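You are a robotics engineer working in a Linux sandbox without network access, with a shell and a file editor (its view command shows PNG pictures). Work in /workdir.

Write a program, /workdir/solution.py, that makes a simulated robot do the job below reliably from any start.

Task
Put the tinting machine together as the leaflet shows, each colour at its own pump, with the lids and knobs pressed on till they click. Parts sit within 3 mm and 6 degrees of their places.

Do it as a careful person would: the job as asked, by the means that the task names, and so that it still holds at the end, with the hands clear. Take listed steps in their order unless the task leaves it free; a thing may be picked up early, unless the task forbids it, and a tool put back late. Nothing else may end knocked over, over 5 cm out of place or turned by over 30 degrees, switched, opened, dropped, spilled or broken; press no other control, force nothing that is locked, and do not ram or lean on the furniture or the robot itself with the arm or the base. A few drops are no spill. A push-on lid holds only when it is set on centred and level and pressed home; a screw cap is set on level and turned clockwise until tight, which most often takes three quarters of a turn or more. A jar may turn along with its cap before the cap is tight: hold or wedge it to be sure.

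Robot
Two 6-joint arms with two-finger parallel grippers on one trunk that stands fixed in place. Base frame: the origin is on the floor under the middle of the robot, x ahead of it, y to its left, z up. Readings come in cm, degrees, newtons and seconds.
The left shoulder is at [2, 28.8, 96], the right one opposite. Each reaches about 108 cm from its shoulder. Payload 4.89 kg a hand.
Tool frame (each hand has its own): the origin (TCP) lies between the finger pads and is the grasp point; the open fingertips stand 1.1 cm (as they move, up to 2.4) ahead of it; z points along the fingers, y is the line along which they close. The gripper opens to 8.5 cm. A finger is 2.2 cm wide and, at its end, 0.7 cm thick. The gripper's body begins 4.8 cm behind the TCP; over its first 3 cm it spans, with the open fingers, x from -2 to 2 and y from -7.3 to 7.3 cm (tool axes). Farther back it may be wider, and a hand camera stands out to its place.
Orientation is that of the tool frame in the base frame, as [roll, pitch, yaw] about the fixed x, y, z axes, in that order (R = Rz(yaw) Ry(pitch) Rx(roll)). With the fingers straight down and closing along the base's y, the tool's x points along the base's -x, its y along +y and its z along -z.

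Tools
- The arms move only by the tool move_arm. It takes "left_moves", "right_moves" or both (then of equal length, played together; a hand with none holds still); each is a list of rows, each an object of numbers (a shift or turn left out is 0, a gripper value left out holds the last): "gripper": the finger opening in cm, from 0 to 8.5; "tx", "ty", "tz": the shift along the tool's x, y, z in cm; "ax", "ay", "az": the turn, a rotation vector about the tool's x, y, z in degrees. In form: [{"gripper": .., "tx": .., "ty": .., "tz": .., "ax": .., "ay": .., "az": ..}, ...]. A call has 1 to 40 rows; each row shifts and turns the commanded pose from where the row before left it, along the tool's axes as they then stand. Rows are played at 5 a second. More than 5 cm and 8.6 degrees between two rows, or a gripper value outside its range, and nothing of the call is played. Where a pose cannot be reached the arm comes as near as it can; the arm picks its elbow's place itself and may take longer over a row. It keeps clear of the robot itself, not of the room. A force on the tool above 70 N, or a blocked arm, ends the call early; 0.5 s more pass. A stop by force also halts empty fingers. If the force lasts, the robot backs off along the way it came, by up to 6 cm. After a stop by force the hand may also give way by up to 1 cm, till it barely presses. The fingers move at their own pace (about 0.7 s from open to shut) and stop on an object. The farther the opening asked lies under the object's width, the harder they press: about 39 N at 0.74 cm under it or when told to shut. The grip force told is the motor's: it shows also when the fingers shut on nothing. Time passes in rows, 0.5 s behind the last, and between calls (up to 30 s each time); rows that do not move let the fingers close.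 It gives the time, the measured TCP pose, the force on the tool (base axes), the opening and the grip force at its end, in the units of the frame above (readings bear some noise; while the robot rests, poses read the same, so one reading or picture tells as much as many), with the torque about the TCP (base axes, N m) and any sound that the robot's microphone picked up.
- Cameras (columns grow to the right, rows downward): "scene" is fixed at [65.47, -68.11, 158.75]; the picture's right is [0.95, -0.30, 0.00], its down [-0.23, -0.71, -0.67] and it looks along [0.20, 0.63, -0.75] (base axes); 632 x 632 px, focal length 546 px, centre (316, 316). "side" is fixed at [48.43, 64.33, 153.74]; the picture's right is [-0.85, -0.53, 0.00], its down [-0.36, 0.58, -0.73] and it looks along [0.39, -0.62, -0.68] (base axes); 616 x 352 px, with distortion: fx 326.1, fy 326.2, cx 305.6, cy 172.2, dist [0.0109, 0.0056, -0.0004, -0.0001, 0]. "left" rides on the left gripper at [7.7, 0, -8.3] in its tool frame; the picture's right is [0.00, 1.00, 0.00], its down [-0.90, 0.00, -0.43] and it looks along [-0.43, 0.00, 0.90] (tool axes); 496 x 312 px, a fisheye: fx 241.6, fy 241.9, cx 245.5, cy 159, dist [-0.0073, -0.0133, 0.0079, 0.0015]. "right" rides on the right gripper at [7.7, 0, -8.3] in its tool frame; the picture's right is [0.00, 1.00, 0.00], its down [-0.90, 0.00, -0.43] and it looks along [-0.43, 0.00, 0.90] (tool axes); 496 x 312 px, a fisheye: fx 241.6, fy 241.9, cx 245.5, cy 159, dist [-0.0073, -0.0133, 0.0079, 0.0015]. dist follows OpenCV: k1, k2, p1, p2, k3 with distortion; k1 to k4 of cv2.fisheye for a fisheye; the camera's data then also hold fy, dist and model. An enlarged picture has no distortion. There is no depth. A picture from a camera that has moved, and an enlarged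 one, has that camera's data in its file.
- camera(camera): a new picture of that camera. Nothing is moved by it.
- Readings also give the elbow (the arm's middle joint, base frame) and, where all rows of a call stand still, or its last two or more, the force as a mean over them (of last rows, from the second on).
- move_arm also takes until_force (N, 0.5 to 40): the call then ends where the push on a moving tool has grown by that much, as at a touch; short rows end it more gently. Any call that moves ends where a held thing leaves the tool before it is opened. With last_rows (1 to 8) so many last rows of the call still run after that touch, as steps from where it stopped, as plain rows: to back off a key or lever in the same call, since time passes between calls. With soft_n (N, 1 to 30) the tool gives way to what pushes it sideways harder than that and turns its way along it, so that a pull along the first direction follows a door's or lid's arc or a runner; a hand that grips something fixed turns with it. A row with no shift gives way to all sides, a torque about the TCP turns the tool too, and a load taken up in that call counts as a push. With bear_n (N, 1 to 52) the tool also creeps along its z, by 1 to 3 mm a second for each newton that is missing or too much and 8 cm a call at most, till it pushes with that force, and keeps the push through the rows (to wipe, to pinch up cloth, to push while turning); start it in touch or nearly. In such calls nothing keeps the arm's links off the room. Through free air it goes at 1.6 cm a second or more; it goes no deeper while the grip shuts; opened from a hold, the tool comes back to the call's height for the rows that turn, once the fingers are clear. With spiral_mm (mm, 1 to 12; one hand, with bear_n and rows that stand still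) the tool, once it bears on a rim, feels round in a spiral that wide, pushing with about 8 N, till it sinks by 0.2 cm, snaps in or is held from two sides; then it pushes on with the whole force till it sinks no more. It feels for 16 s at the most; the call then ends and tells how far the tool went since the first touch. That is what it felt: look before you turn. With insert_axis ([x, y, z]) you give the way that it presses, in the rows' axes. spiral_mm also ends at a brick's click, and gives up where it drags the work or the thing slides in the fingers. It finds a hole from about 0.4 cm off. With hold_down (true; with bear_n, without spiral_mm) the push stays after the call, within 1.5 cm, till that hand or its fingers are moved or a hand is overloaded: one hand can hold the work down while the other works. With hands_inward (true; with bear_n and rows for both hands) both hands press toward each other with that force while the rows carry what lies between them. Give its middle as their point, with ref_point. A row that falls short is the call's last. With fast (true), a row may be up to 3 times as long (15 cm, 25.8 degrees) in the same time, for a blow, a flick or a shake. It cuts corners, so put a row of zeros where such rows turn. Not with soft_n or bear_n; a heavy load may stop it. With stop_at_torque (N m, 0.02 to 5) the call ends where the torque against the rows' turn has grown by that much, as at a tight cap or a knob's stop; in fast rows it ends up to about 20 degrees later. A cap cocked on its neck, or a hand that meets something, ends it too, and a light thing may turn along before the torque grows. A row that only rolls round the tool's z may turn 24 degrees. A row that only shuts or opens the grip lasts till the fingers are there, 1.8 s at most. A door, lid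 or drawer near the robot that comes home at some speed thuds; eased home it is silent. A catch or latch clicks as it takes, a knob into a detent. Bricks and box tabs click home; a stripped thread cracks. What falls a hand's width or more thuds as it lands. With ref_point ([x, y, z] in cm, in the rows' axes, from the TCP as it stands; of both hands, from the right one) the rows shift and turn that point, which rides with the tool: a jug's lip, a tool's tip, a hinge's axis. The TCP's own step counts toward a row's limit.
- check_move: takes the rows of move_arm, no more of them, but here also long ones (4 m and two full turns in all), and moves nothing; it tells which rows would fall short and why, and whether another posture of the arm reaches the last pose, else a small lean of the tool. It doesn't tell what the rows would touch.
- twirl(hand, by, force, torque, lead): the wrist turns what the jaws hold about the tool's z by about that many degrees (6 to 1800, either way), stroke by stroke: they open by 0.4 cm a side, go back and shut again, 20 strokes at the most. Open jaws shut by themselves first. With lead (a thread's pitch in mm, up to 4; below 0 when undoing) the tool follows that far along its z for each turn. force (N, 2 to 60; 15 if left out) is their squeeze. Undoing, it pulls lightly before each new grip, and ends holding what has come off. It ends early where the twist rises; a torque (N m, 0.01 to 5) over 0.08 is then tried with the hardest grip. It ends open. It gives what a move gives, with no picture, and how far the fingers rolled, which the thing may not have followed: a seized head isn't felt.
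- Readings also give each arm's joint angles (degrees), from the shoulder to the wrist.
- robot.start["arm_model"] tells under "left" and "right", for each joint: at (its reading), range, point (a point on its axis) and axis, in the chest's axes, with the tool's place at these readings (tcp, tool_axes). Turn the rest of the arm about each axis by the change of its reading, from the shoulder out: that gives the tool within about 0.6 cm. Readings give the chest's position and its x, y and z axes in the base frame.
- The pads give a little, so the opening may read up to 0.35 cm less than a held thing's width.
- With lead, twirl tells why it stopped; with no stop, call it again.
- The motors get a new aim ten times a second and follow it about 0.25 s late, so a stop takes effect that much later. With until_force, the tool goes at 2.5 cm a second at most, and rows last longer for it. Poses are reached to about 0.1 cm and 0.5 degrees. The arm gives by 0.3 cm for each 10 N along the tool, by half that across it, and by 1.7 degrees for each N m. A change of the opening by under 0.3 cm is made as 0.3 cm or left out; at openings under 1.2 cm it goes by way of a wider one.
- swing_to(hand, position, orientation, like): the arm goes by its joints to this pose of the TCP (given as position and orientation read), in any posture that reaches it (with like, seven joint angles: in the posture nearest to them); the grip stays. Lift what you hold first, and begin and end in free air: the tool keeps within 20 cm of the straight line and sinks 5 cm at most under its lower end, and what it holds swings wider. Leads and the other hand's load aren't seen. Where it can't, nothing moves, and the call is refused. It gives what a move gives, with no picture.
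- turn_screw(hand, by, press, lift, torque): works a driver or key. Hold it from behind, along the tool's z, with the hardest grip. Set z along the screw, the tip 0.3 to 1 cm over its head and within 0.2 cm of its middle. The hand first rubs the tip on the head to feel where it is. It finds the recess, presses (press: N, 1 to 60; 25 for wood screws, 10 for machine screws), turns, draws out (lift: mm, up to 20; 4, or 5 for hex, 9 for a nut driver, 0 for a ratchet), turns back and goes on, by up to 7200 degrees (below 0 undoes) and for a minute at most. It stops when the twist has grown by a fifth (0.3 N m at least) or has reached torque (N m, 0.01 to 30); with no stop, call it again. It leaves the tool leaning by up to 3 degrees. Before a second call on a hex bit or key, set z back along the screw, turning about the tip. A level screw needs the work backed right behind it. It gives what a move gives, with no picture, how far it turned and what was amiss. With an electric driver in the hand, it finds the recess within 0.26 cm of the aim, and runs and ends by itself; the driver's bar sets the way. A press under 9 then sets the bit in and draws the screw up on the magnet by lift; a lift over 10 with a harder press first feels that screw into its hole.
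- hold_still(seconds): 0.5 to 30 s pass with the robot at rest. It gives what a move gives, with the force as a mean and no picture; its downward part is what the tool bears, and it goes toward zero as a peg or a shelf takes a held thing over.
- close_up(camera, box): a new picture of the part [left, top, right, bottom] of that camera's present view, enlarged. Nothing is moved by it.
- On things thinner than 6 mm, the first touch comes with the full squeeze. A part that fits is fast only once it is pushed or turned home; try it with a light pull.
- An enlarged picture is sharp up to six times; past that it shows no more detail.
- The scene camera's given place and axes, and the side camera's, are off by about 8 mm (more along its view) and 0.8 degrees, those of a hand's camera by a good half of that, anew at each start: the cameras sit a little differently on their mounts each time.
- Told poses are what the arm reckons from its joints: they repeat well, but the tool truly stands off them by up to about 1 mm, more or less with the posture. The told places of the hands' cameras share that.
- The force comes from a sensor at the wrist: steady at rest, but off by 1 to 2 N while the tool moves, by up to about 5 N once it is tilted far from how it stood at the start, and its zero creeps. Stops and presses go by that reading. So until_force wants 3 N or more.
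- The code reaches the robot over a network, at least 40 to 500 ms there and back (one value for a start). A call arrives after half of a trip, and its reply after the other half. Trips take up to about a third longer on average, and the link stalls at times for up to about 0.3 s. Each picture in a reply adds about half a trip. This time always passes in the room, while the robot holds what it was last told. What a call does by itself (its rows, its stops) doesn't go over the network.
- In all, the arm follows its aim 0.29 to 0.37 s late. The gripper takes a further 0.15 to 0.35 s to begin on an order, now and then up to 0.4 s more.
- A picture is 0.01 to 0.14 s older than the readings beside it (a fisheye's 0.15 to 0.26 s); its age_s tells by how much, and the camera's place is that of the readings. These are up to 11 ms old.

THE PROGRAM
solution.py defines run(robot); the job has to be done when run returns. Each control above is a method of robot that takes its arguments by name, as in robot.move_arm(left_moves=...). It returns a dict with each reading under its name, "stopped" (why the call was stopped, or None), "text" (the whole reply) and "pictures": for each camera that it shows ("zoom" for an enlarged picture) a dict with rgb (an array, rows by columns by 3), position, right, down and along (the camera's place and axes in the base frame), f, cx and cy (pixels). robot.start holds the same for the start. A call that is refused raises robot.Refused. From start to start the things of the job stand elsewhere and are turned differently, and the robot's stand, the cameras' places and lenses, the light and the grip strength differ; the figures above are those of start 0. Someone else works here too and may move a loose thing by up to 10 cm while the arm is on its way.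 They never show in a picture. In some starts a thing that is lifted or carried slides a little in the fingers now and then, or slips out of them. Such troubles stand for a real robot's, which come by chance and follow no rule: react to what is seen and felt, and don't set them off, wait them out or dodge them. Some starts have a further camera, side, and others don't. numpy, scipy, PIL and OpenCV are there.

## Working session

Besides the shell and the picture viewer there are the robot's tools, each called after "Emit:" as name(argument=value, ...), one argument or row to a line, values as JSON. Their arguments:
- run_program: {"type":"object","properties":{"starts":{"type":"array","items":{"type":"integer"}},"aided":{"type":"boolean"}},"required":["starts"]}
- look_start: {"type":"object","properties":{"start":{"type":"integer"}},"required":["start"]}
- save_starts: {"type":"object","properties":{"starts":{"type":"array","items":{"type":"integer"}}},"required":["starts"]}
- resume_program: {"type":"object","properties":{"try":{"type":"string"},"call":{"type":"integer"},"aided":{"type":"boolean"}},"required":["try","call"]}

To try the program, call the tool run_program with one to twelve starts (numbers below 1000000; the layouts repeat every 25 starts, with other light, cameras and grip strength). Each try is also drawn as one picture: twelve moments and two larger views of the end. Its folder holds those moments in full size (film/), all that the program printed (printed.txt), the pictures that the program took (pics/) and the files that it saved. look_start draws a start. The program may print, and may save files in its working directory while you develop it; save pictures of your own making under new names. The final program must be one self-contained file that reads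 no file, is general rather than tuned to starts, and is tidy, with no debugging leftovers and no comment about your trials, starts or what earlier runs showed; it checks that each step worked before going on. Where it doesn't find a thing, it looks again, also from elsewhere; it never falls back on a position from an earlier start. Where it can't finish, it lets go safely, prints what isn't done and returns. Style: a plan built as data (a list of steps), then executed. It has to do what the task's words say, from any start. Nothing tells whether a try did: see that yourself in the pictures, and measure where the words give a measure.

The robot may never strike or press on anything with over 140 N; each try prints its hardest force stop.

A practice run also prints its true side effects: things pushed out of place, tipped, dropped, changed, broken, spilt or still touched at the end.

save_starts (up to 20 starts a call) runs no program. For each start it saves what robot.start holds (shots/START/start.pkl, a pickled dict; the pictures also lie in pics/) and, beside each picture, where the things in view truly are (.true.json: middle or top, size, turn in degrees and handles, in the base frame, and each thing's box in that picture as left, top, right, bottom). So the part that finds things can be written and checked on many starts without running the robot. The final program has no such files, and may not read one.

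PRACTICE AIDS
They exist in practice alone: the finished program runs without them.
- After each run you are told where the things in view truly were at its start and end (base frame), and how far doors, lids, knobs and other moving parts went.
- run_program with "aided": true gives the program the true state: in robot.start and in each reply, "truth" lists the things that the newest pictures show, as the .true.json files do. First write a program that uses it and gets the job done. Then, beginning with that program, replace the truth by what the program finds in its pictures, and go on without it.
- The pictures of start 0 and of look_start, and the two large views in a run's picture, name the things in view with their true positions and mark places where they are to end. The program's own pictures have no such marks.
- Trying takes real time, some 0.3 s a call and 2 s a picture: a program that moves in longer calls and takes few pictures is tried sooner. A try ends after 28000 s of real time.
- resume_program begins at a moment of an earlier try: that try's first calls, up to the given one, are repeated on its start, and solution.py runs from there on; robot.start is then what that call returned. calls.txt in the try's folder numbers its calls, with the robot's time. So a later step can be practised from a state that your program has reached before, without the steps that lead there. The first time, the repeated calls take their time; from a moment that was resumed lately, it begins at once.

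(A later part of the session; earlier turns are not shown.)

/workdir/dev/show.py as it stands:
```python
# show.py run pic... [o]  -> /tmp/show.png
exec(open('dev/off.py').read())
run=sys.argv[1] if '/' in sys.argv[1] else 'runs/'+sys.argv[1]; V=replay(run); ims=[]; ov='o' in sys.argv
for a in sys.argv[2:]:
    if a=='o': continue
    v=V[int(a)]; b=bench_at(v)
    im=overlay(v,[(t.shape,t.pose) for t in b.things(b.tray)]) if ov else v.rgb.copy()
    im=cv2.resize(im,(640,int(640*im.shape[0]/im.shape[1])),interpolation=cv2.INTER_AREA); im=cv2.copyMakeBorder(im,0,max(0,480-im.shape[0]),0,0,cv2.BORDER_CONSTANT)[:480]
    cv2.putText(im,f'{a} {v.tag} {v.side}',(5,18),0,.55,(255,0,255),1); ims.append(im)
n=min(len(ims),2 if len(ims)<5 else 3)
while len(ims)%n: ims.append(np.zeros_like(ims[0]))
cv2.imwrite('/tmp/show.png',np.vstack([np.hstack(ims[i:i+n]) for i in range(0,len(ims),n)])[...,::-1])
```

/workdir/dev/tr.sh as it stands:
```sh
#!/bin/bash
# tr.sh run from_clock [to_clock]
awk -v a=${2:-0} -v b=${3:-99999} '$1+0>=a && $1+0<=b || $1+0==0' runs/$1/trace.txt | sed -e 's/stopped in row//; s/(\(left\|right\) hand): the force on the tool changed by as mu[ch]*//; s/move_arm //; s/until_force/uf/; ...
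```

Emit:
run_program(
  starts=[111,112,113,115,116,117,118,120,122],
  aided=true,
)

```text
start 111: the program ran to its end; ended at 875 s after 396 calls; force stops 0; side effects: none; picture: runs/017_start111/film.png
truly, at the start (base frame, cm): tinting machine middle [76.6, 7.0, 85.0], turned -90.0 degrees; red canister middle [89.3, 20.0, 84.8], turned 18.0 degrees; stirring paddle middle [83.0, -11.2, 85.7], turned -20.0 degrees; red plunger middle [66.1, -30.8, 84.2], turned 84.0 degrees; yellow canister middle [87.6, 49.7, 84.3], turned -145.0 degrees; stirring paddle middle [79.9, -21.4, 85.7], turned -140.0 degrees; yellow plunger middle [88.6, -19.3, 83.3], turned 102.0 degrees; blue canister middle [79.8, 36.0, 84.7], turned 90.0 degrees; stirring paddle middle [88.7, -30.2, 85.8], turned 146.0 degrees; blue plunger middle [69.8, -24.7, 84.2], turned -103.0 degrees; canister lid middle [69.1, 42.8, 81.6], turned -63.0 degrees; grey stirrer knob middle [66.2, -7.0, 81.8], turned -76.0 degrees; canister lid middle [71.8, 34.6, 81.6], turned -90.0 degrees; grey stirrer knob middle [71.5, -17.5, 81.8], turned 57.0 degrees; canister lid middle [71.8, 25.8, 81.6], turned -90.0 degrees; grey stirrer knob middle [65.5, -24.3, 81.8], turned 98.0 degrees
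truly, at the end (base frame, cm): tinting machine middle [76.6, 7.0, 85.0], turned -90.0 degrees; red canister middle [79.8, 16.0, 87.3], turned -13.0 degrees; stirring paddle middle [79.8, 7.0, 88.7], turned 8.0 degrees; red plunger middle [73.4, 16.0, 87.4], turned 121.0 degrees; yellow canister middle [79.8, 6.9, 87.3], turned 88.0 degrees; stirring paddle middle [79.8, 16.0, 88.7], turned -114.0 degrees; yellow plunger middle [73.4, 7.0, 87.4], turned 119.0 degrees; blue canister middle [79.8, -2.1, 87.3], turned 57.0 degrees; stirring paddle middle [79.8, -2.1, 88.7], turned 172.0 degrees; blue plunger middle [73.4, -2.0, 87.4], turned -127.0 degrees; canister lid middle [79.8, 16.0, 91.1], turned -56.0 degrees; grey stirrer knob middle [79.8, 7.0, 93.5], turned -71.0 degrees; canister lid middle [79.8, 6.9, 91.1], turned -110.0 degrees; grey stirrer knob middle [79.8, -2.1, 93.5], turned 44.0 degrees; canister lid middle [79.8, -2.1, 91.1], turned -54.0 degrees; grey stirrer knob middle [79.8, 16.0, 93.5], turned 165.0 degrees
done 15 troubles 0 pics 89 real 1141s cpu 75s mem 331

start 112: the program ran to its end; ended at 831 s after 405 calls; force stops 0; side effects: none; picture: runs/017_start112/film.png
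truly, at the start (base frame, cm): tinting machine middle [81.6, 7.0, 85.0], turned -90.0 degrees; red canister middle [85.9, 26.1, 84.7], turned 80.0 degrees; stirring paddle middle [98.4, 0.1, 82.1], turned -15.0 degrees; red plunger middle [79.4, -21.6, 84.2], turned -75.0 degrees; yellow canister middle [90.8, 49.3, 84.3], turned -152.0 degrees; stirring paddle middle [86.0, -19.5, 85.7], turned 3.0 degrees; yellow plunger middle [79.8, -34.5, 83.3], turned 41.0 degrees; blue canister middle [93.5, 8.1, 84.6], turned 93.0 degrees; stirring paddle middle [86.9, -31.0, 85.7], turned 166.0 degrees; blue plunger middle [94.0, -27.7, 83.3], turned 144.0 degrees; canister lid middle [80.3, 47.6, 81.5], turned -151.0 degrees; grey stirrer knob middle [74.8, -13.0, 81.8], turned -90.0 degrees; canister lid middle [76.8, 34.6, 81.6], turned -90.0 degrees; grey stirrer knob middle [72.6, -18.7, 81.8], turned -111.0 degrees; canister lid middle [76.8, 25.8, 81.6], turned -90.0 degrees; grey stirrer knob middle [73.5, -31.5, 81.8], turned -36.0 degrees
truly, at the end (base frame, cm): tinting machine middle [81.6, 7.0, 85.0], turned -90.0 degrees; red canister middle [84.9, 16.0, 87.3], turned 73.0 degrees; stirring paddle middle [84.9, 16.0, 88.7], turned -112.0 degrees; red plunger middle [78.4, 15.9, 87.4], turned -52.0 degrees; yellow canister middle [84.8, 7.0, 87.3], turned 109.0 degrees; stirring paddle middle [84.9, -2.0, 88.7], turned 15.0 degrees; yellow plunger middle [78.4, 6.9, 87.4], turned 73.0 degrees; blue canister middle [84.9, -2.0, 87.3], turned 114.0 degrees; stirring paddle middle [84.9, 7.0, 88.7], turned -161.0 degrees; blue plunger middle [78.4, -2.1, 87.4], turned 167.0 degrees; canister lid middle [84.9, -2.0, 91.1], turned 109.0 degrees; grey stirrer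 knob middle [84.9, -2.0, 93.5], turned -87.0 degrees; canister lid middle [84.9, 16.0, 91.1], turned -98.0 degrees; grey stirrer knob middle [84.9, 7.0, 93.5], turned -89.0 degrees; canister lid middle [84.8, 7.0, 91.1], turned -58.0 degrees; grey stirrer knob middle [84.9, 16.0, 93.5], turned -4.0 degrees
done 15 troubles 0 pics 90 real 1120s cpu 73s mem 335

start 113: the program ran to its end; ended at 1014 s after 468 calls; force stops 0; side effects: none; picture: runs/017_start113/film.png
truly, at the start (base frame, cm): tinting machine middle [71.6, 2.0, 85.0], turned -90.0 degrees; red canister middle [84.9, 40.2, 84.5], turned 65.0 degrees; stirring paddle middle [84.5, -4.2, 85.5], turned -33.0 degrees; red plunger middle [60.5, -22.1, 84.2], turned 171.0 degrees; yellow canister middle [73.2, 38.7, 84.7], turned 76.0 degrees; stirring paddle middle [84.8, -17.2, 85.5], turned 4.0 degrees; yellow plunger middle [76.6, -37.6, 84.2], turned -70.0 degrees; blue canister middle [74.0, 21.6, 84.7], turned -90.0 degrees; stirring paddle middle [87.4, -41.2, 82.0], turned 25.0 degrees; blue plunger middle [62.8, -39.0, 83.3], turned -7.0 degrees; canister lid middle [64.8, 43.6, 81.3], turned 160.0 degrees; grey stirrer knob middle [60.7, -15.6, 81.8], turned -161.0 degrees; canister lid middle [66.8, 29.6, 81.6], turned -90.0 degrees; grey stirrer knob middle [68.3, -23.5, 81.8], turned -52.0 degrees; canister lid middle [66.8, 20.8, 81.6], turned -90.0 degrees; grey stirrer knob middle [62.3, -33.9, 81.8], turned 159.0 degrees
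truly, at the end (base frame, cm): tinting machine middle [71.6, 2.0, 85.0], turned -90.0 degrees; red canister middle [74.9, 11.0, 87.3], turned 30.0 degrees; stirring paddle middle [74.7, -6.9, 88.7], turned 52.0 degrees; red plunger middle [68.4, 10.9, 87.4], turned -163.0 degrees; yellow canister middle [74.8, 2.0, 87.3], turned 42.0 degrees; stirring paddle middle [74.9, 11.1, 88.7], turned 39.0 degrees; yellow plunger middle [68.4, 1.9, 87.4], turned -44.0 degrees; blue canister middle [74.8, -7.0, 87.3], turned -124.0 degrees; stirring paddle middle [74.8, 2.1, 88.7], turned 154.0 degrees; blue plunger middle [68.4, -7.1, 87.4], turned 38.0 degrees; canister lid middle [74.9, 11.0, 91.1], turned 53.0 degrees; grey stirrer knob middle [74.8, 2.1, 93.5], turned 175.0 degrees; canister lid middle [74.8, 2.0, 91.1], turned -115.0 degrees; grey stirrer knob middle [74.7, -6.9, 93.5], turned -36.0 degrees; canister lid middle [74.8, -7.0, 91.1], turned -54.0 degrees; grey stirrer knob middle [74.9, 11.1, 93.5], turned -113.0 degrees
done 15 troubles 0 pics 112 real 1370s cpu 95s mem 332

start 115: the program ran to its end; ended at 946 s after 459 calls; force stops 0; side effects: none; picture: runs/017_start115/film.png
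truly, at the start (base frame, cm): tinting machine middle [81.6, 7.0, 85.0], turned -90.0 degrees; red canister middle [92.9, 35.5, 84.8], turned -22.0 degrees; stirring paddle middle [75.3, -30.4, 85.7], turned -53.0 degrees; red plunger middle [79.9, -10.4, 84.2], turned -159.0 degrees; yellow canister middle [89.7, 48.8, 84.3], turned 128.0 degrees; stirring paddle middle [97.8, -18.0, 82.4], turned -100.0 degrees; yellow plunger middle [88.5, -27.2, 84.2], turned 3.0 degrees; blue canister middle [91.5, 27.1, 84.7], turned 133.0 degrees; stirring paddle middle [87.2, -32.5, 85.7], turned 6.0 degrees; blue plunger middle [96.1, -2.9, 81.4], turned 99.0 degrees; canister lid middle [76.2, 48.5, 81.3], turned -112.0 degrees; grey stirrer knob middle [71.7, -12.4, 81.8], turned 146.0 degrees; canister lid middle [76.8, 34.6, 81.6], turned -90.0 degrees; grey stirrer knob middle [73.1, -17.3, 81.8], turned -121.0 degrees; canister lid middle [76.8, 25.8, 81.6], turned -90.0 degrees; grey stirrer knob middle [74.7, -23.7, 81.8], turned -154.0 degrees
truly, at the end (base frame, cm): tinting machine middle [81.6, 7.0, 85.0], turned -90.0 degrees; red canister middle [84.9, 16.0, 87.3], turned -73.0 degrees; stirring paddle middle [84.9, 7.0, 88.7], turned -18.0 degrees; red plunger middle [78.4, 16.0, 87.4], turned -174.0 degrees; yellow canister middle [84.9, 7.0, 87.3], turned 41.0 degrees; stirring paddle middle [84.9, 16.0, 88.7], turned -100.0 degrees; yellow plunger middle [78.4, 6.9, 87.4], turned 27.0 degrees; blue canister middle [84.9, -2.0, 87.3], turned 49.0 degrees; stirring paddle middle [84.9, -2.0, 88.7], turned 31.0 degrees; blue plunger middle [78.4, -2.0, 87.4], turned 116.0 degrees; canister lid middle [84.9, 16.0, 91.1], turned 150.0 degrees; grey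 stirrer knob middle [84.9, -2.0, 93.5], turned 160.0 degrees; canister lid middle [84.9, 7.0, 91.1], turned -106.0 degrees; grey stirrer knob middle [84.9, 7.0, 93.5], turned -55.0 degrees; canister lid middle [84.9, -2.0, 91.1], turned -65.0 degrees; grey stirrer knob middle [84.9, 16.0, 93.5], turned -120.0 degrees
done 15 troubles 0 pics 103 real 1255s cpu 96s mem 333

start 116: the program ran to its end; ended at 859 s after 417 calls; force stops 0; side effects: none; picture: runs/017_start116/film.png
truly, at the start (base frame, cm): tinting machine middle [76.6, -8.0, 85.0], turned -90.0 degrees; red canister middle [80.7, 24.4, 84.7], turned 118.0 degrees; stirring paddle middle [93.6, -19.4, 82.1], turned -71.0 degrees; red plunger middle [79.0, -29.7, 84.2], turned -24.0 degrees; yellow canister middle [79.6, 34.3, 84.3], turned 18.0 degrees; stirring paddle middle [83.4, -36.0, 85.7], turned -45.0 degrees; yellow plunger middle [88.6, -31.8, 83.3], turned -7.0 degrees; blue canister middle [82.1, 11.4, 84.7], turned -90.0 degrees; stirring paddle middle [83.4, -46.9, 85.7], turned 114.0 degrees; blue plunger middle [85.1, -26.3, 84.2], turned -146.0 degrees; canister lid middle [71.8, 28.4, 81.6], turned -90.0 degrees; grey stirrer knob middle [66.2, -26.5, 81.8], turned 44.0 degrees; canister lid middle [71.8, 19.6, 81.6], turned -90.0 degrees; grey stirrer knob middle [70.0, -38.1, 81.8], turned 1.0 degrees; canister lid middle [71.8, 10.8, 81.6], turned -90.0 degrees; grey stirrer knob middle [72.5, -44.6, 81.8], turned -159.0 degrees
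truly, at the end (base frame, cm): tinting machine middle [76.6, -8.0, 85.0], turned -90.0 degrees; red canister middle [79.8, 1.0, 87.3], turned 85.0 degrees; stirring paddle middle [79.8, -17.0, 88.7], turned -130.0 degrees; red plunger middle [73.4, 0.9, 87.4], turned 2.0 degrees; yellow canister middle [79.8, -8.1, 87.3], turned -78.0 degrees; stirring paddle middle [79.8, -8.1, 88.7], turned -20.0 degrees; yellow plunger middle [73.4, -8.1, 87.4], turned -13.0 degrees; blue canister middle [79.8, -17.0, 87.3], turned -134.0 degrees; stirring paddle middle [79.9, 1.0, 88.7], turned 150.0 degrees; blue plunger middle [73.4, -17.1, 87.4], turned -151.0 degrees; canister lid middle [79.8, 1.0, 91.1], turned -115.0 degrees; grey stirrer knob middle [79.9, 1.0, 93.5], turned 67.0 degrees; canister lid middle [79.8, -17.0, 91.1], turned -125.0 degrees; grey stirrer knob middle [79.8, -8.1, 93.5], turned 27.0 degrees; canister lid middle [79.8, -8.1, 91.1], turned -134.0 degrees; grey stirrer knob middle [79.8, -17.0, 93.5], turned -144.0 degrees
done 15 troubles 0 pics 91 real 1113s cpu 74s mem 331

start 117: the program ran to its end; ended at 983 s after 533 calls; force stops 0; side effects: none; picture: runs/017_start117/film.png
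truly, at the start (base frame, cm): tinting machine middle [71.6, 12.0, 85.0], turned -90.0 degrees; red canister middle [80.4, 34.9, 84.7], turned 143.0 degrees; stirring paddle middle [70.7, -11.5, 85.7], turned 155.0 degrees; red plunger middle [81.6, -0.7, 84.2], turned -172.0 degrees; yellow canister middle [84.2, 46.6, 84.6], turned 95.0 degrees; stirring paddle middle [78.4, -16.0, 85.7], turned -45.0 degrees; yellow plunger middle [69.2, -5.0, 84.2], turned 90.0 degrees; blue canister middle [71.6, 54.3, 84.3], turned -69.0 degrees; stirring paddle middle [67.2, -23.9, 85.7], turned 95.0 degrees; blue plunger middle [61.7, 11.9, 84.2], turned 44.0 degrees; canister lid middle [62.6, 53.6, 81.3], turned -58.0 degrees; grey stirrer knob middle [63.4, -9.5, 81.8], turned 81.0 degrees; canister lid middle [62.8, 39.8, 81.6], turned -75.0 degrees; grey stirrer knob middle [65.9, -17.6, 81.8], turned 17.0 degrees; canister lid middle [66.8, 30.8, 81.6], turned -90.0 degrees; grey stirrer knob middle [70.1, -30.0, 80.9], turned -169.0 degrees
truly, at the end (base frame, cm): tinting machine middle [71.6, 12.0, 85.0], turned -90.0 degrees; red canister middle [74.9, 21.0, 87.3], turned 137.0 degrees; stirring paddle middle [74.8, 11.9, 88.7], turned -180.0 degrees; red plunger middle [68.4, 21.0, 87.4], turned 113.0 degrees; yellow canister middle [74.8, 11.9, 87.3], turned 47.0 degrees; stirring paddle middle [74.9, 3.1, 88.7], turned -31.0 degrees; yellow plunger middle [68.4, 12.0, 87.4], turned 115.0 degrees; blue canister middle [74.8, 3.1, 87.3], turned -158.0 degrees; stirring paddle middle [74.9, 21.0, 88.7], turned 140.0 degrees; blue plunger middle [68.4, 3.0, 87.4], turned 29.0 degrees; canister lid middle [74.8, 11.9, 91.1], turned -166.0 degrees; grey stirrer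 knob middle [74.8, 11.9, 93.5], turned 95.0 degrees; canister lid middle [74.9, 21.0, 91.1], turned -90.0 degrees; grey stirrer knob middle [74.9, 21.0, 93.5], turned 53.0 degrees; canister lid middle [74.8, 3.1, 91.1], turned -55.0 degrees; grey stirrer knob middle [74.9, 3.1, 93.5], turned -65.0 degrees
done 14 troubles 5 pics 145 real 1264s cpu 78s mem 332

start 118: the program ran to its end; ended at 919 s after 428 calls; force stops 0; side effects: none; picture: runs/017_start118/film.png
truly, at the start (base frame, cm): tinting machine middle [86.6, -8.0, 85.0], turned -90.0 degrees; red canister middle [91.1, 34.1, 84.3], turned 158.0 degrees; stirring paddle middle [93.4, -28.0, 85.7], turned -45.0 degrees; red plunger middle [80.3, -42.3, 84.2], turned -163.0 degrees; yellow canister middle [99.9, 33.7, 84.5], turned -80.0 degrees; stirring paddle middle [93.4, -36.0, 85.7], turned -45.0 degrees; yellow plunger middle [83.3, -26.3, 84.2], turned 140.0 degrees; blue canister middle [90.2, 22.9, 84.7], turned 11.0 degrees; stirring paddle middle [88.6, -57.1, 81.6], turned -23.0 degrees; blue plunger middle [96.5, -9.0, 84.2], turned 92.0 degrees; canister lid middle [78.8, 34.0, 81.3], turned 54.0 degrees; grey stirrer knob middle [75.5, -23.1, 81.8], turned -110.0 degrees; canister lid middle [78.6, 24.6, 81.6], turned -26.0 degrees; grey stirrer knob middle [81.4, -34.1, 81.8], turned 173.0 degrees; canister lid middle [81.8, 10.8, 81.6], turned -90.0 degrees; grey stirrer knob middle [81.1, -50.2, 81.3], turned -5.0 degrees
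truly, at the end (base frame, cm): tinting machine middle [86.6, -8.0, 85.0], turned -90.0 degrees; red canister middle [89.9, 1.0, 87.3], turned 83.0 degrees; stirring paddle middle [89.9, -7.9, 88.7], turned -28.0 degrees; red plunger middle [83.5, 1.0, 87.4], turned -126.0 degrees; yellow canister middle [89.9, -8.0, 87.3], turned -152.0 degrees; stirring paddle middle [89.9, 1.1, 88.7], turned -18.0 degrees; yellow plunger middle [83.4, -8.0, 87.4], turned 158.0 degrees; blue canister middle [89.8, -17.0, 87.3], turned -22.0 degrees; stirring paddle middle [89.8, -17.1, 88.7], turned 133.0 degrees; blue plunger middle [83.5, -17.0, 87.4], turned 99.0 degrees; canister lid middle [89.9, 1.0, 91.1], turned -59.0 degrees; grey stirrer knob middle [89.9, 1.1, 93.5], turned -84.0 degrees; canister lid middle [89.9, -8.0, 91.1], turned -67.0 degrees; grey stirrer knob middle [89.9, -7.9, 93.5], turned -170.0 degrees; canister lid middle [89.8, -17.0, 91.1], turned -143.0 degrees; grey stirrer knob middle [89.8, -17.1, 93.5], turned 62.0 degrees
done 15 troubles 0 pics 94 real 1199s cpu 78s mem 337

start 120: the program ran to its end; ended at 1030 s after 494 calls; force stops 0; side effects: none; picture: runs/017_start120/film.png
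truly, at the start (base frame, cm): tinting machine middle [81.6, 2.0, 85.0], turned -90.0 degrees; red canister middle [85.6, 30.5, 84.7], turned 124.0 degrees; stirring paddle middle [91.7, -19.7, 85.7], turned 14.0 degrees; red plunger middle [71.0, 4.1, 84.2], turned 18.0 degrees; yellow canister middle [85.2, 41.9, 84.7], turned -17.0 degrees; stirring paddle middle [90.2, -31.2, 85.7], turned -158.0 degrees; yellow plunger middle [79.6, -30.1, 84.2], turned 137.0 degrees; blue canister middle [94.3, 28.9, 84.8], turned -77.0 degrees; stirring paddle middle [87.8, -46.4, 82.2], turned 159.0 degrees; blue plunger middle [82.3, -24.3, 84.2], turned 161.0 degrees; canister lid middle [76.8, 38.4, 81.6], turned -90.0 degrees; grey stirrer knob middle [71.0, -14.1, 81.8], turned -25.0 degrees; canister lid middle [72.1, 28.7, 81.6], turned -85.0 degrees; grey stirrer knob middle [72.4, -28.5, 81.8], turned -146.0 degrees; canister lid middle [76.8, 20.8, 81.6], turned -90.0 degrees; grey stirrer knob middle [76.2, -39.9, 80.9], turned 180.0 degrees
truly, at the end (base frame, cm): tinting machine middle [81.6, 2.0, 85.0], turned -90.0 degrees; red canister middle [84.8, 11.0, 87.3], turned 95.0 degrees; stirring paddle middle [84.9, 2.1, 88.7], turned 34.0 degrees; red plunger middle [78.4, 11.0, 87.4], turned 58.0 degrees; yellow canister middle [84.9, 2.0, 87.3], turned -46.0 degrees; stirring paddle middle [84.9, 11.1, 88.7], turned -128.0 degrees; yellow plunger middle [78.5, 2.0, 87.4], turned 158.0 degrees; blue canister middle [84.9, -7.0, 87.3], turned -120.0 degrees; stirring paddle middle [84.8, -7.0, 88.7], turned -77.0 degrees; blue plunger middle [78.4, -7.0, 87.4], turned 142.0 degrees; canister lid middle [84.9, 2.0, 91.1], turned -120.0 degrees; grey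 stirrer knob middle [84.8, -7.0, 93.5], turned -4.0 degrees; canister lid middle [84.8, 11.0, 91.1], turned -94.0 degrees; grey stirrer knob middle [84.9, 11.1, 93.5], turned -115.0 degrees; canister lid middle [84.9, -7.0, 91.1], turned -70.0 degrees; grey stirrer knob middle [84.9, 2.1, 93.5], turned -59.0 degrees
done 15 troubles 2 pics 109 real 1353s cpu 81s mem 331

start 122: the program ran to its end; ended at 990 s after 504 calls; force stops 0; side effects: none; picture: runs/017_start122/film.png
truly, at the start (base frame, cm): tinting machine middle [81.6, -3.0, 85.0], turned -90.0 degrees; red canister middle [90.9, 25.9, 84.7], turned -85.0 degrees; stirring paddle middle [91.7, -24.4, 85.7], turned 156.0 degrees; red plunger middle [72.9, -45.2, 81.4], turned 4.0 degrees; yellow canister middle [88.3, 36.2, 84.7], turned 71.0 degrees; stirring paddle middle [100.4, -2.8, 82.1], turned 99.0 degrees; yellow plunger middle [71.8, -13.6, 84.2], turned 14.0 degrees; blue canister middle [93.4, 8.8, 84.8], turned 45.0 degrees; stirring paddle middle [80.0, -44.9, 84.8], turned 38.0 degrees; blue plunger middle [75.3, -30.4, 84.2], turned -169.0 degrees; canister lid middle [72.3, 33.0, 81.6], turned -61.0 degrees; grey stirrer knob middle [78.2, -23.1, 81.8], turned 37.0 degrees; canister lid middle [76.8, 24.6, 81.6], turned -90.0 degrees; grey stirrer knob middle [70.7, -33.9, 81.8], turned -58.0 degrees; canister lid middle [76.8, 15.8, 81.6], turned -90.0 degrees; grey stirrer knob middle [76.9, -36.8, 81.8], turned 137.0 degrees
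truly, at the end (base frame, cm): tinting machine middle [81.6, -3.0, 85.0], turned -90.0 degrees; red canister middle [84.8, 6.1, 87.3], turned -116.0 degrees; stirring paddle middle [84.9, -2.9, 88.7], turned 165.0 degrees; red plunger middle [78.4, 6.0, 87.4], turned 66.0 degrees; yellow canister middle [84.9, -3.0, 87.3], turned 50.0 degrees; stirring paddle middle [84.9, -11.9, 88.7], turned 13.0 degrees; yellow plunger middle [78.4, -3.0, 87.4], turned 24.0 degrees; blue canister middle [84.8, -11.9, 87.3], turned 2.0 degrees; stirring paddle middle [84.8, 6.1, 88.7], turned 78.0 degrees; blue plunger middle [78.4, -12.0, 87.4], turned -151.0 degrees; canister lid middle [84.8, 6.1, 91.1], turned -82.0 degrees; grey stirrer knob middle [84.9, -11.9, 93.5], turned 36.0 degrees; canister lid middle [84.9, -3.0, 91.1], turned -121.0 degrees; grey stirrer knob middle [84.8, 6.1, 93.5], turned -29.0 degrees; canister lid middle [84.8, -11.9, 91.1], turned -135.0 degrees; grey stirrer knob middle [84.9, -2.9, 93.5], turned -149.0 degrees
done 15 troubles 0 pics 113 real 1389s cpu 97s mem 338
```

```bash
cd /workdir; grep -n TROUBLE runs/017_start1{17,20}/trace.txt; a=$(grep INSPECT runs/017_start117/trace.txt | head -1 | awk '{print $1}'); dev/tr.sh 017_start117 $a | head -40; for s in 111 112 113 115 116 118 120 122; do a=$(grep INSPECT runs/017_start$s/trace.txt | head -1 | awk '{print $1}'); echo $s $(dev/tr.sh 017_start$s $a | tail -n +3 | grep mounted | sed 's/.*\(True\|False\) e\([0-9.]*\).*/\1 \2/' | sed 's/True //'); done
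```

```text
runs/017_start117/trace.txt:145: 813.1 TROUBLE inspect the machine: a canister is not in its seat
runs/017_start117/trace.txt:148: 860.4 TROUBLE inspect the machine: a canister was not found
runs/017_start117/trace.txt:151: 918.0 TROUBLE inspect the machine: a canister was not found
runs/017_start117/trace.txt:154: 974.9 TROUBLE inspect the machine: a canister was not found
runs/017_start117/trace.txt:155: 983.3 TROUBLE Not done: inspect the machine; take the hands away
runs/017_start120/trace.txt:90: 564.6 TROUBLE mount lid 3 of 3: the part does not go in
runs/017_start120/trace.txt:97: 592.4 TROUBLE mount lid 3 of 3: the part is not where it was
 60.4 locate red canister [80.44 34.88 84.65]
 97.9 located [80.38 34.86 84.64] err [-0.02 -0.04 -0.06] tilt 0.0/0 pic 23
 97.9 locate yellow canister [84.18 46.6 84.51]
 106.2 located [84.14 46.57 84.5 ] err [-0.06 -0.03 -0.1 ] tilt 7.0/7 pic 26
 106.2 locate blue canister [71.56 54.29 84.27]
 114.8 located [71.56 54.31 84.21] err [-0.04 0.01 -0.09] tilt 13.2/13 pic 29
 114.8 pick blue canister [71.6 54.3 84.2] t13 left cost 0.4 w5.2 th10 lean5 station 9.0
 120.6 hover e0.75 p1.00 ev95 moved [0.02 -0.02 -0.01] err [-0.02 -0. -0.1 ] tilt 13.3/13 pic 30
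 129.2 width 5.15 F [-0.1 0.2 1.2]
 136.6 hold e0.60 p1.00 ev60 foot moved [0.05 0.01 -0.04] swung 0.1 err [0.03 0.01 -0.08] tilt 0.2/0 pic 31
 136.6 seat moved [0.01 0.04 -0. ] Me 0.65
 146.7 {'uf': 6} STOP 7 F [-0.4, 0.0, 1.5] at [74.61, 3.07, 90.83]
 146.7 short -0.05 {'search': False} F [-0.4 0. 1.5] lateral [0.01 0.02]
 150.4 mounted blue canister True e0.63 p1.00 ev68 off [-0.12 0.02 -0.1 ] tilt 1.1 err [-0.05 0.02 -0.03] tilt 0.1/0 pic 32
 150.4 pick red canister [80.4 34.9 84.6] t0 left cost 0.1 w5.2 th-0 lean0 station -9.0
 154.2 hover e0.71 p1.00 ev95 moved [0.01 0.04 0.01] err [-0. -0. -0.05] tilt 0.2/0 pic 33
 163.3 width 5.15 F [0. 0.4 0.4]
 168.9 hold e0.60 p1.00 ev55 foot moved [-0.03 0. -0.04] swung 0.3 err [-0.04 0.01 -0.06] tilt 0.4/0 pic 34
 168.9 seat moved [0.01 -0.03 0.01] Me 0.64
 178.8 short -0.06 {'search': False} F [0.2 -0.1 4.6] lateral [0.01 -0. ]
 182.9 mounted red canister True e0.60 p1.00 ev71 off [0.05 -0.01 -0.06] tilt 0.1 err [-0.04 -0.01 -0.04] tilt 0.1/0 pic 35
 182.9 pick yellow canister [84.1 46.6 84.5] t7 left cost 0.4 w5.2 th0 lean7 station 0.0
 186.5 hover e0.69 p1.00 ev89 moved [-0.01 0.01 0.01] err [-0.07 -0.01 -0.09] tilt 7.0/7 pic 36
 195.2 width 5.15 F [-0.2 0. 1.2]
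 201.7 hold e0.58 p1.00 ev51 foot moved [-0.01 0.02 0.02] swung 0.0 err [-0.02 0.08 -0.01] tilt 0.3/0 pic 37
 201.7 seat moved [-0.01 0.02 0.04] Me 0.62
 211.5 {'uf': 6} STOP 7 F [-0.2, 0.0, 1.1] at [74.82, 11.97, 90.17]
 211.5 short -0.02 {'search': False} F [-0.2 0. 1.1] lateral [0.03 0.01]
 215.4 mounted yellow canister True e0.56 p1.00 ev67 off [0.03 -0.04 -0.08] tilt 0.3 err [-0.05 0.01 -0.03] tilt 0.1/0 pic 38
 215.4 pick paddle [67.1 -23.9 85.7] t0 right cost 3.2 w0.76 th20 lean20 station -9.0
 224.0 hover e0.60 p1.00 ev45 moved [-0.01 -0. -0. ] err [-0.06 -0.01 -0. ] tilt 0.0/0 pic 39
 234.0 width 0.82 F [-0.1 0.6 0.6]
 240.7 hold e0.52 p1.00 ev35 foot moved [-0.08 0.03 0.09] swung 0.8 err [-0.09 -0.12 0.02] tilt 0.9/1 pic 40
 240.7 seat moved [0.03 -0.04 0.04] Me 0.65
 253.8 {'uf': 6} STOP 7 F [0.2, 0.5, 1.7] at [74.23, 20.46, 94.56]
 253.8 short 0.05 {'search': False} F [0.2 0.5 1.7] lateral [-0.04 -0.03]
 257.7 mounted paddle True e0.58 p1.00 ev22 off [0.02 -0.06 0.18] tilt 0.5 err [-0.13 -0.02 -0.02] tilt 0.1/0 pic 41
 257.7 pick paddle [70.6 -11.5 85.7] t0 right cost 2.1 w0.76 th10 lean10 station 0.0
 260.7 hover e0.62 p1.00 ev52 moved [-0. -0.02 0. ] err [-0.05 -0.04 -0. ] tilt 0.0/0 pic 42
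 270.7 width 0.82 F [-0.2 0.5 0.3]
111 0.62 0.55 0.56 0.50 0.44 0.41 0.69 0.65 0.67 0.55 0.63 0.61 0.71 0.78 0.75 0.31 False 0.16 False 0.17 0.31 0.36 0.62 0.65 0.61 0.59 0.62 0.62 0.78 0.74 0.80
112 0.60 0.63 0.53 0.43 0.51 0.46 0.65 0.64 0.60 0.52 0.58 0.58 0.70 0.73 0.77 0.32 False 0.22 False 0.16 False 0.30 0.33 0.33 0.58 0.62 0.61 0.56 0.57 0.60 0.73 0.71 0.75
113 0.56 0.69 0.58 False 0.55 False 0.54 0.62 0.51 0.35 0.67 0.68 0.70 0.51 0.46 0.52 0.75 0.77 0.74 0.31 False 0.19 False 0.18 0.31 0.41 0.63 0.62 0.60 0.59 0.58 0.60 0.76 0.71 0.76
115 0.56 0.64 0.56 0.41 False 0.54 0.53 0.53 0.66 0.71 0.64 0.61 0.54 0.62 0.74 0.75 0.65 False 0.29 False 0.22 0.41 False 0.18 0.31 0.36 0.64 0.66 0.68 0.61 0.60 0.62 0.80 0.75 0.79
116 0.52 0.54 0.67 0.44 0.40 0.49 0.60 0.67 0.65 0.57 0.58 0.60 0.78 0.79 0.76 0.35 False 0.24 False 0.21 False 0.29 0.33 0.35 0.64 0.63 0.66 0.60 0.61 0.62 0.79 0.74 0.78
118 0.49 0.60 0.67 0.53 0.43 0.43 0.52 0.66 0.49 0.50 0.57 0.60 0.79 0.73 0.75 0.34 False 0.21 False 0.20 0.38 0.39 0.62 0.62 0.59 0.56 0.55 0.63 0.72 0.71 0.71
120 0.55 0.57 0.69 0.37 0.44 0.41 0.60 0.64 0.61 0.62 0.60 0.48 0.72 0.78 0.77 0.32 False 0.24 False 0.19 0.36 0.39 0.65 0.60 0.62 0.61 0.64 0.61 0.78 0.73 0.80
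122 0.48 0.62 0.68 0.36 0.34 0.48 0.64 0.55 0.56 0.65 0.60 0.53 0.74 0.75 0.53 False 0.25 False 0.00 0.42 False 0.10 False 0.00 False 0.28 0.31 False 0.26 False 0.16 0.31 0.53 0.52 0.52 0.57 0.54 0.57 0.70 0.63 0.62
```

```bash
cd /workdir; sed -n '/INSPECT/,$p' runs/017_start117/trace.txt | cut -c1-170 | head -12;  sed -n '/INSPECT/,$p' runs/017_start122/trace.txt | cut -c1-170 | head -14; dev/tr.sh 017_start120 500 660; grep False runs/017_start11[35]/trace.txt | grep mounted | cut -c1-200 | head -4
```

```text
 501.8 hold e0.53 p0.93 ev42 foot moved [0.1 -0.03 -0.03] swung 0.8 err [0.01 -0.01 -0.01] tilt 0.7/0 pic 61
 501.8 seat moved [-0.15 -0. 0.05] Me 0.63
 511.6 short 0.65 {'search': False} F [0. -1.3 4.3] lateral [-0.03 -0.06]
 516.6 hold e0.53 p1.00 ev42 foot moved [0.01 0. 0.02] swung 1.5 err [0.05 -0.05 -0.03] tilt 1.7/1 pic 62
 516.6 seat moved [-0.11 -0.06 0.01] Me 0.61
 527.4 short 0.58 {'search': True} F [2.2 -0.5 3.5] lateral [0.05 -0.01]
 532.4 hold e0.53 p0.92 ev43 foot moved [0.02 -0.02 -0.03] swung 0.3 err [0.08 -0.08 -0.07] tilt 0.4/1 pic 63
 532.4 seat moved [-0.14 -0.01 0.05] Me 0.62
 542.3 short 0.52 {'search': True} F [2.5 -1. 3. ] lateral [0.04 -0.01]
 547.3 hold e0.56 p0.95 ev44 foot moved [-0.01 0.01 0.01] swung 0.5 err [0.06 -0.03 -0.04] tilt 0.7/1 pic 64
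 547.3 seat moved [-0.13 -0.01 0.04] Me 0.62
 561.0 short 0.56 {'search': True} F [1.1 -1.1 3. ] lateral [0.06 -0.03]
 564.6 TROUBLE mount lid 3 of 3: the part does not go in
 577.5 {'uf': 4} STOP 19 F [0.0, -1.8, 1.2] at [81.53, 33.12, 83.33]
 581.5 set down [81.67 33.19 80.89] t0
 582.7 locate lid [81.61 33.11 81.61]
 589.6 located [81.52 33.11 81.65] err [0.02 0.01 0.05] tilt 0.0/0 pic 67
 589.6 pick lid [81.5 33.1 81.6] t0 left cost 4.8 w5.88 th20 lean20 station 9.0
 592.4 hover e0.06 p0.19 ev-16 moved [0. 0. 0.] err [-5.08 -3.49 0.05] tilt 0.0/0 pic 68
 592.4 TROUBLE mount lid 3 of 3: the part is not where it was
 595.0 locate lid [81.52 33.11 81.65]
 601.9 located [86.58 36.59 81.64] err [-0.02 -0.01 0.04] tilt 0.0/0 pic 71
 601.9 pick lid [86.6 36.6 81.6] t0 left cost 5.0 w5.88 th20 lean20 station 9.0
 606.5 hover e0.55 p0.96 ev51 moved [-0.01 0.01 -0. ] err [-0.03 -0. 0.03] tilt 0.0/0 pic 72
 614.1 width 5.88 F [0. -2.3 1.6]
 621.2 hold e0.52 p0.95 ev40 foot moved [0.07 -0.03 -0.02] swung 1.0 err [0.06 -0.05 0. ] tilt 0.8/0 pic 73
 621.2 seat moved [-0.13 0.01 0.03] Me 0.63
 630.8 short 0.56 {'search': False} F [1.8 -2.1 2.7] lateral [-0.01 -0. ]
 635.9 hold e0.52 p0.94 ev40 foot moved [0.02 -0.01 -0.01] swung 2.3 err [0.08 -0.06 -0.05] tilt 2.3/2 pic 74
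 635.9 seat moved [-0.08 -0.05 0.02] Me 0.62
 645.6 short 0.55 {'search': True} F [1.4 -1.4 3.2] lateral [-0. -0.03]
 650.6 hold e0.54 p1.00 ev43 foot moved [0. -0.01 -0.01] swung 0.8 err [0.07 -0.03 -0.04] tilt 0.4/0 pic 75
 650.6 seat moved [-0.08 0. 0.04] Me 0.62
runs/017_start113/trace.txt: 305.7    mounted paddle False e0.55 p0.46 ev23 off [-0.07 -0.    0.41] tilt 0.6 err [-0.13 -0.05  0.08] tilt 0.1/0 pic 47
runs/017_start113/trace.txt: 309.2    mounted paddle False e0.54 p1.00 ev19 off [-0.2   0.34  0.01] tilt 2.1 err [-0.13 -0.05  0.08] tilt 0.1/0 pic 48
runs/017_start113/trace.txt:1004.5    mounted yellow canister False e0.19 p1.00 ev0 off [-0.06  0.01  0.  ] tilt 1.7 err [0.01 0.04 0.06] tilt 0.1/0 pic 109
runs/017_start113/trace.txt:1004.5    mounted yellow canister False e0.18 p1.00 ev0 off [-0.06 -0.01  0.  ] tilt 1.1 err [0.01 0.04 0.06] tilt 0.1/0 pic 110
```

```bash
cd /workdir; grep -A12 "^ *[0-9.]* INSPECT" runs/017_start117/trace.txt | cut -c1-170| head -12; grep -A14 "^ *[0-9.]* INSPECT" runs/017_start122/trace.txt | cut -c1-170; dev/tr.sh 017_start120 650 720; grep -h " short" runs/017_*/trace.txt | grep -v "short -\|short 0.[01]" | awk '{print $3}' | sort | uniq -c | tr '\n' ' '; python dev/show.py 017_start122 102 103 104 105 106 107 o
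```

```text
 650.6 hold e0.54 p1.00 ev43 foot moved [0. -0.01 -0.01] swung 0.8 err [0.07 -0.03 -0.04] tilt 0.4/0 pic 75
 650.6 seat moved [-0.08 0. 0.04] Me 0.62
 660.5 short 0.36 {'search': True} F [0.1 -1.6 0. ] lateral [0.07 0.02]
 673.6 {'uf': 38} STOP None heard snap F [-4.2, 0.1, 23.5] at [85.06, -7.21, 94.17]
 677.8 pressed
 677.8 mounted lid True e0.61 p1.00 ev46 off [0.08 -0.03 0.04] tilt 0.4 err [-0.01 0.06 0. ] tilt 0.1/0 pic 76
 677.8 locate knob [76.22 -39.95 80.9 ]
 691.8 located [76.19 -39.96 80.9 ] err [-0.01 -0.06 0. ] tilt 0.0/0 pic 79
 691.8 locate knob [71.01 -14.17 81.8 ]
 703.0 located [71.01 -14.16 81.81] err [0.01 -0.06 0.01] tilt 0.0/0 pic 82
 703.0 pick knob [72.4 -28.6 81.8] t0 right cost 2.8 w2.6 th20 lean20 station -9.0
 710.7 hover e0.61 p1.00 ev25 moved [-0.01 -0.03 0. ] err [-0. -0.08 0. ] tilt 0.0/0 pic 83
 718.3 width 2.6 F [0.6 -0.8 0.7]
      1 0.20       1 0.24       2 0.29       2 0.30       7 0.31       5 0.32       5 0.33       7 0.34       3 0.35       4 0.36       5 0.37       4 0.38       3 0.39       1 0.40       1 0.41       1 0.42       2 0.47       1 0.48       1 0.49       2 0.52       2 0.54       1 0.55       3 0.56       1 0.58       1 0.59       1 0.65       1 4.70       1 4.76       1 4.79       1 4.82       1 4.84       1 4.85       1 4.92 
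```

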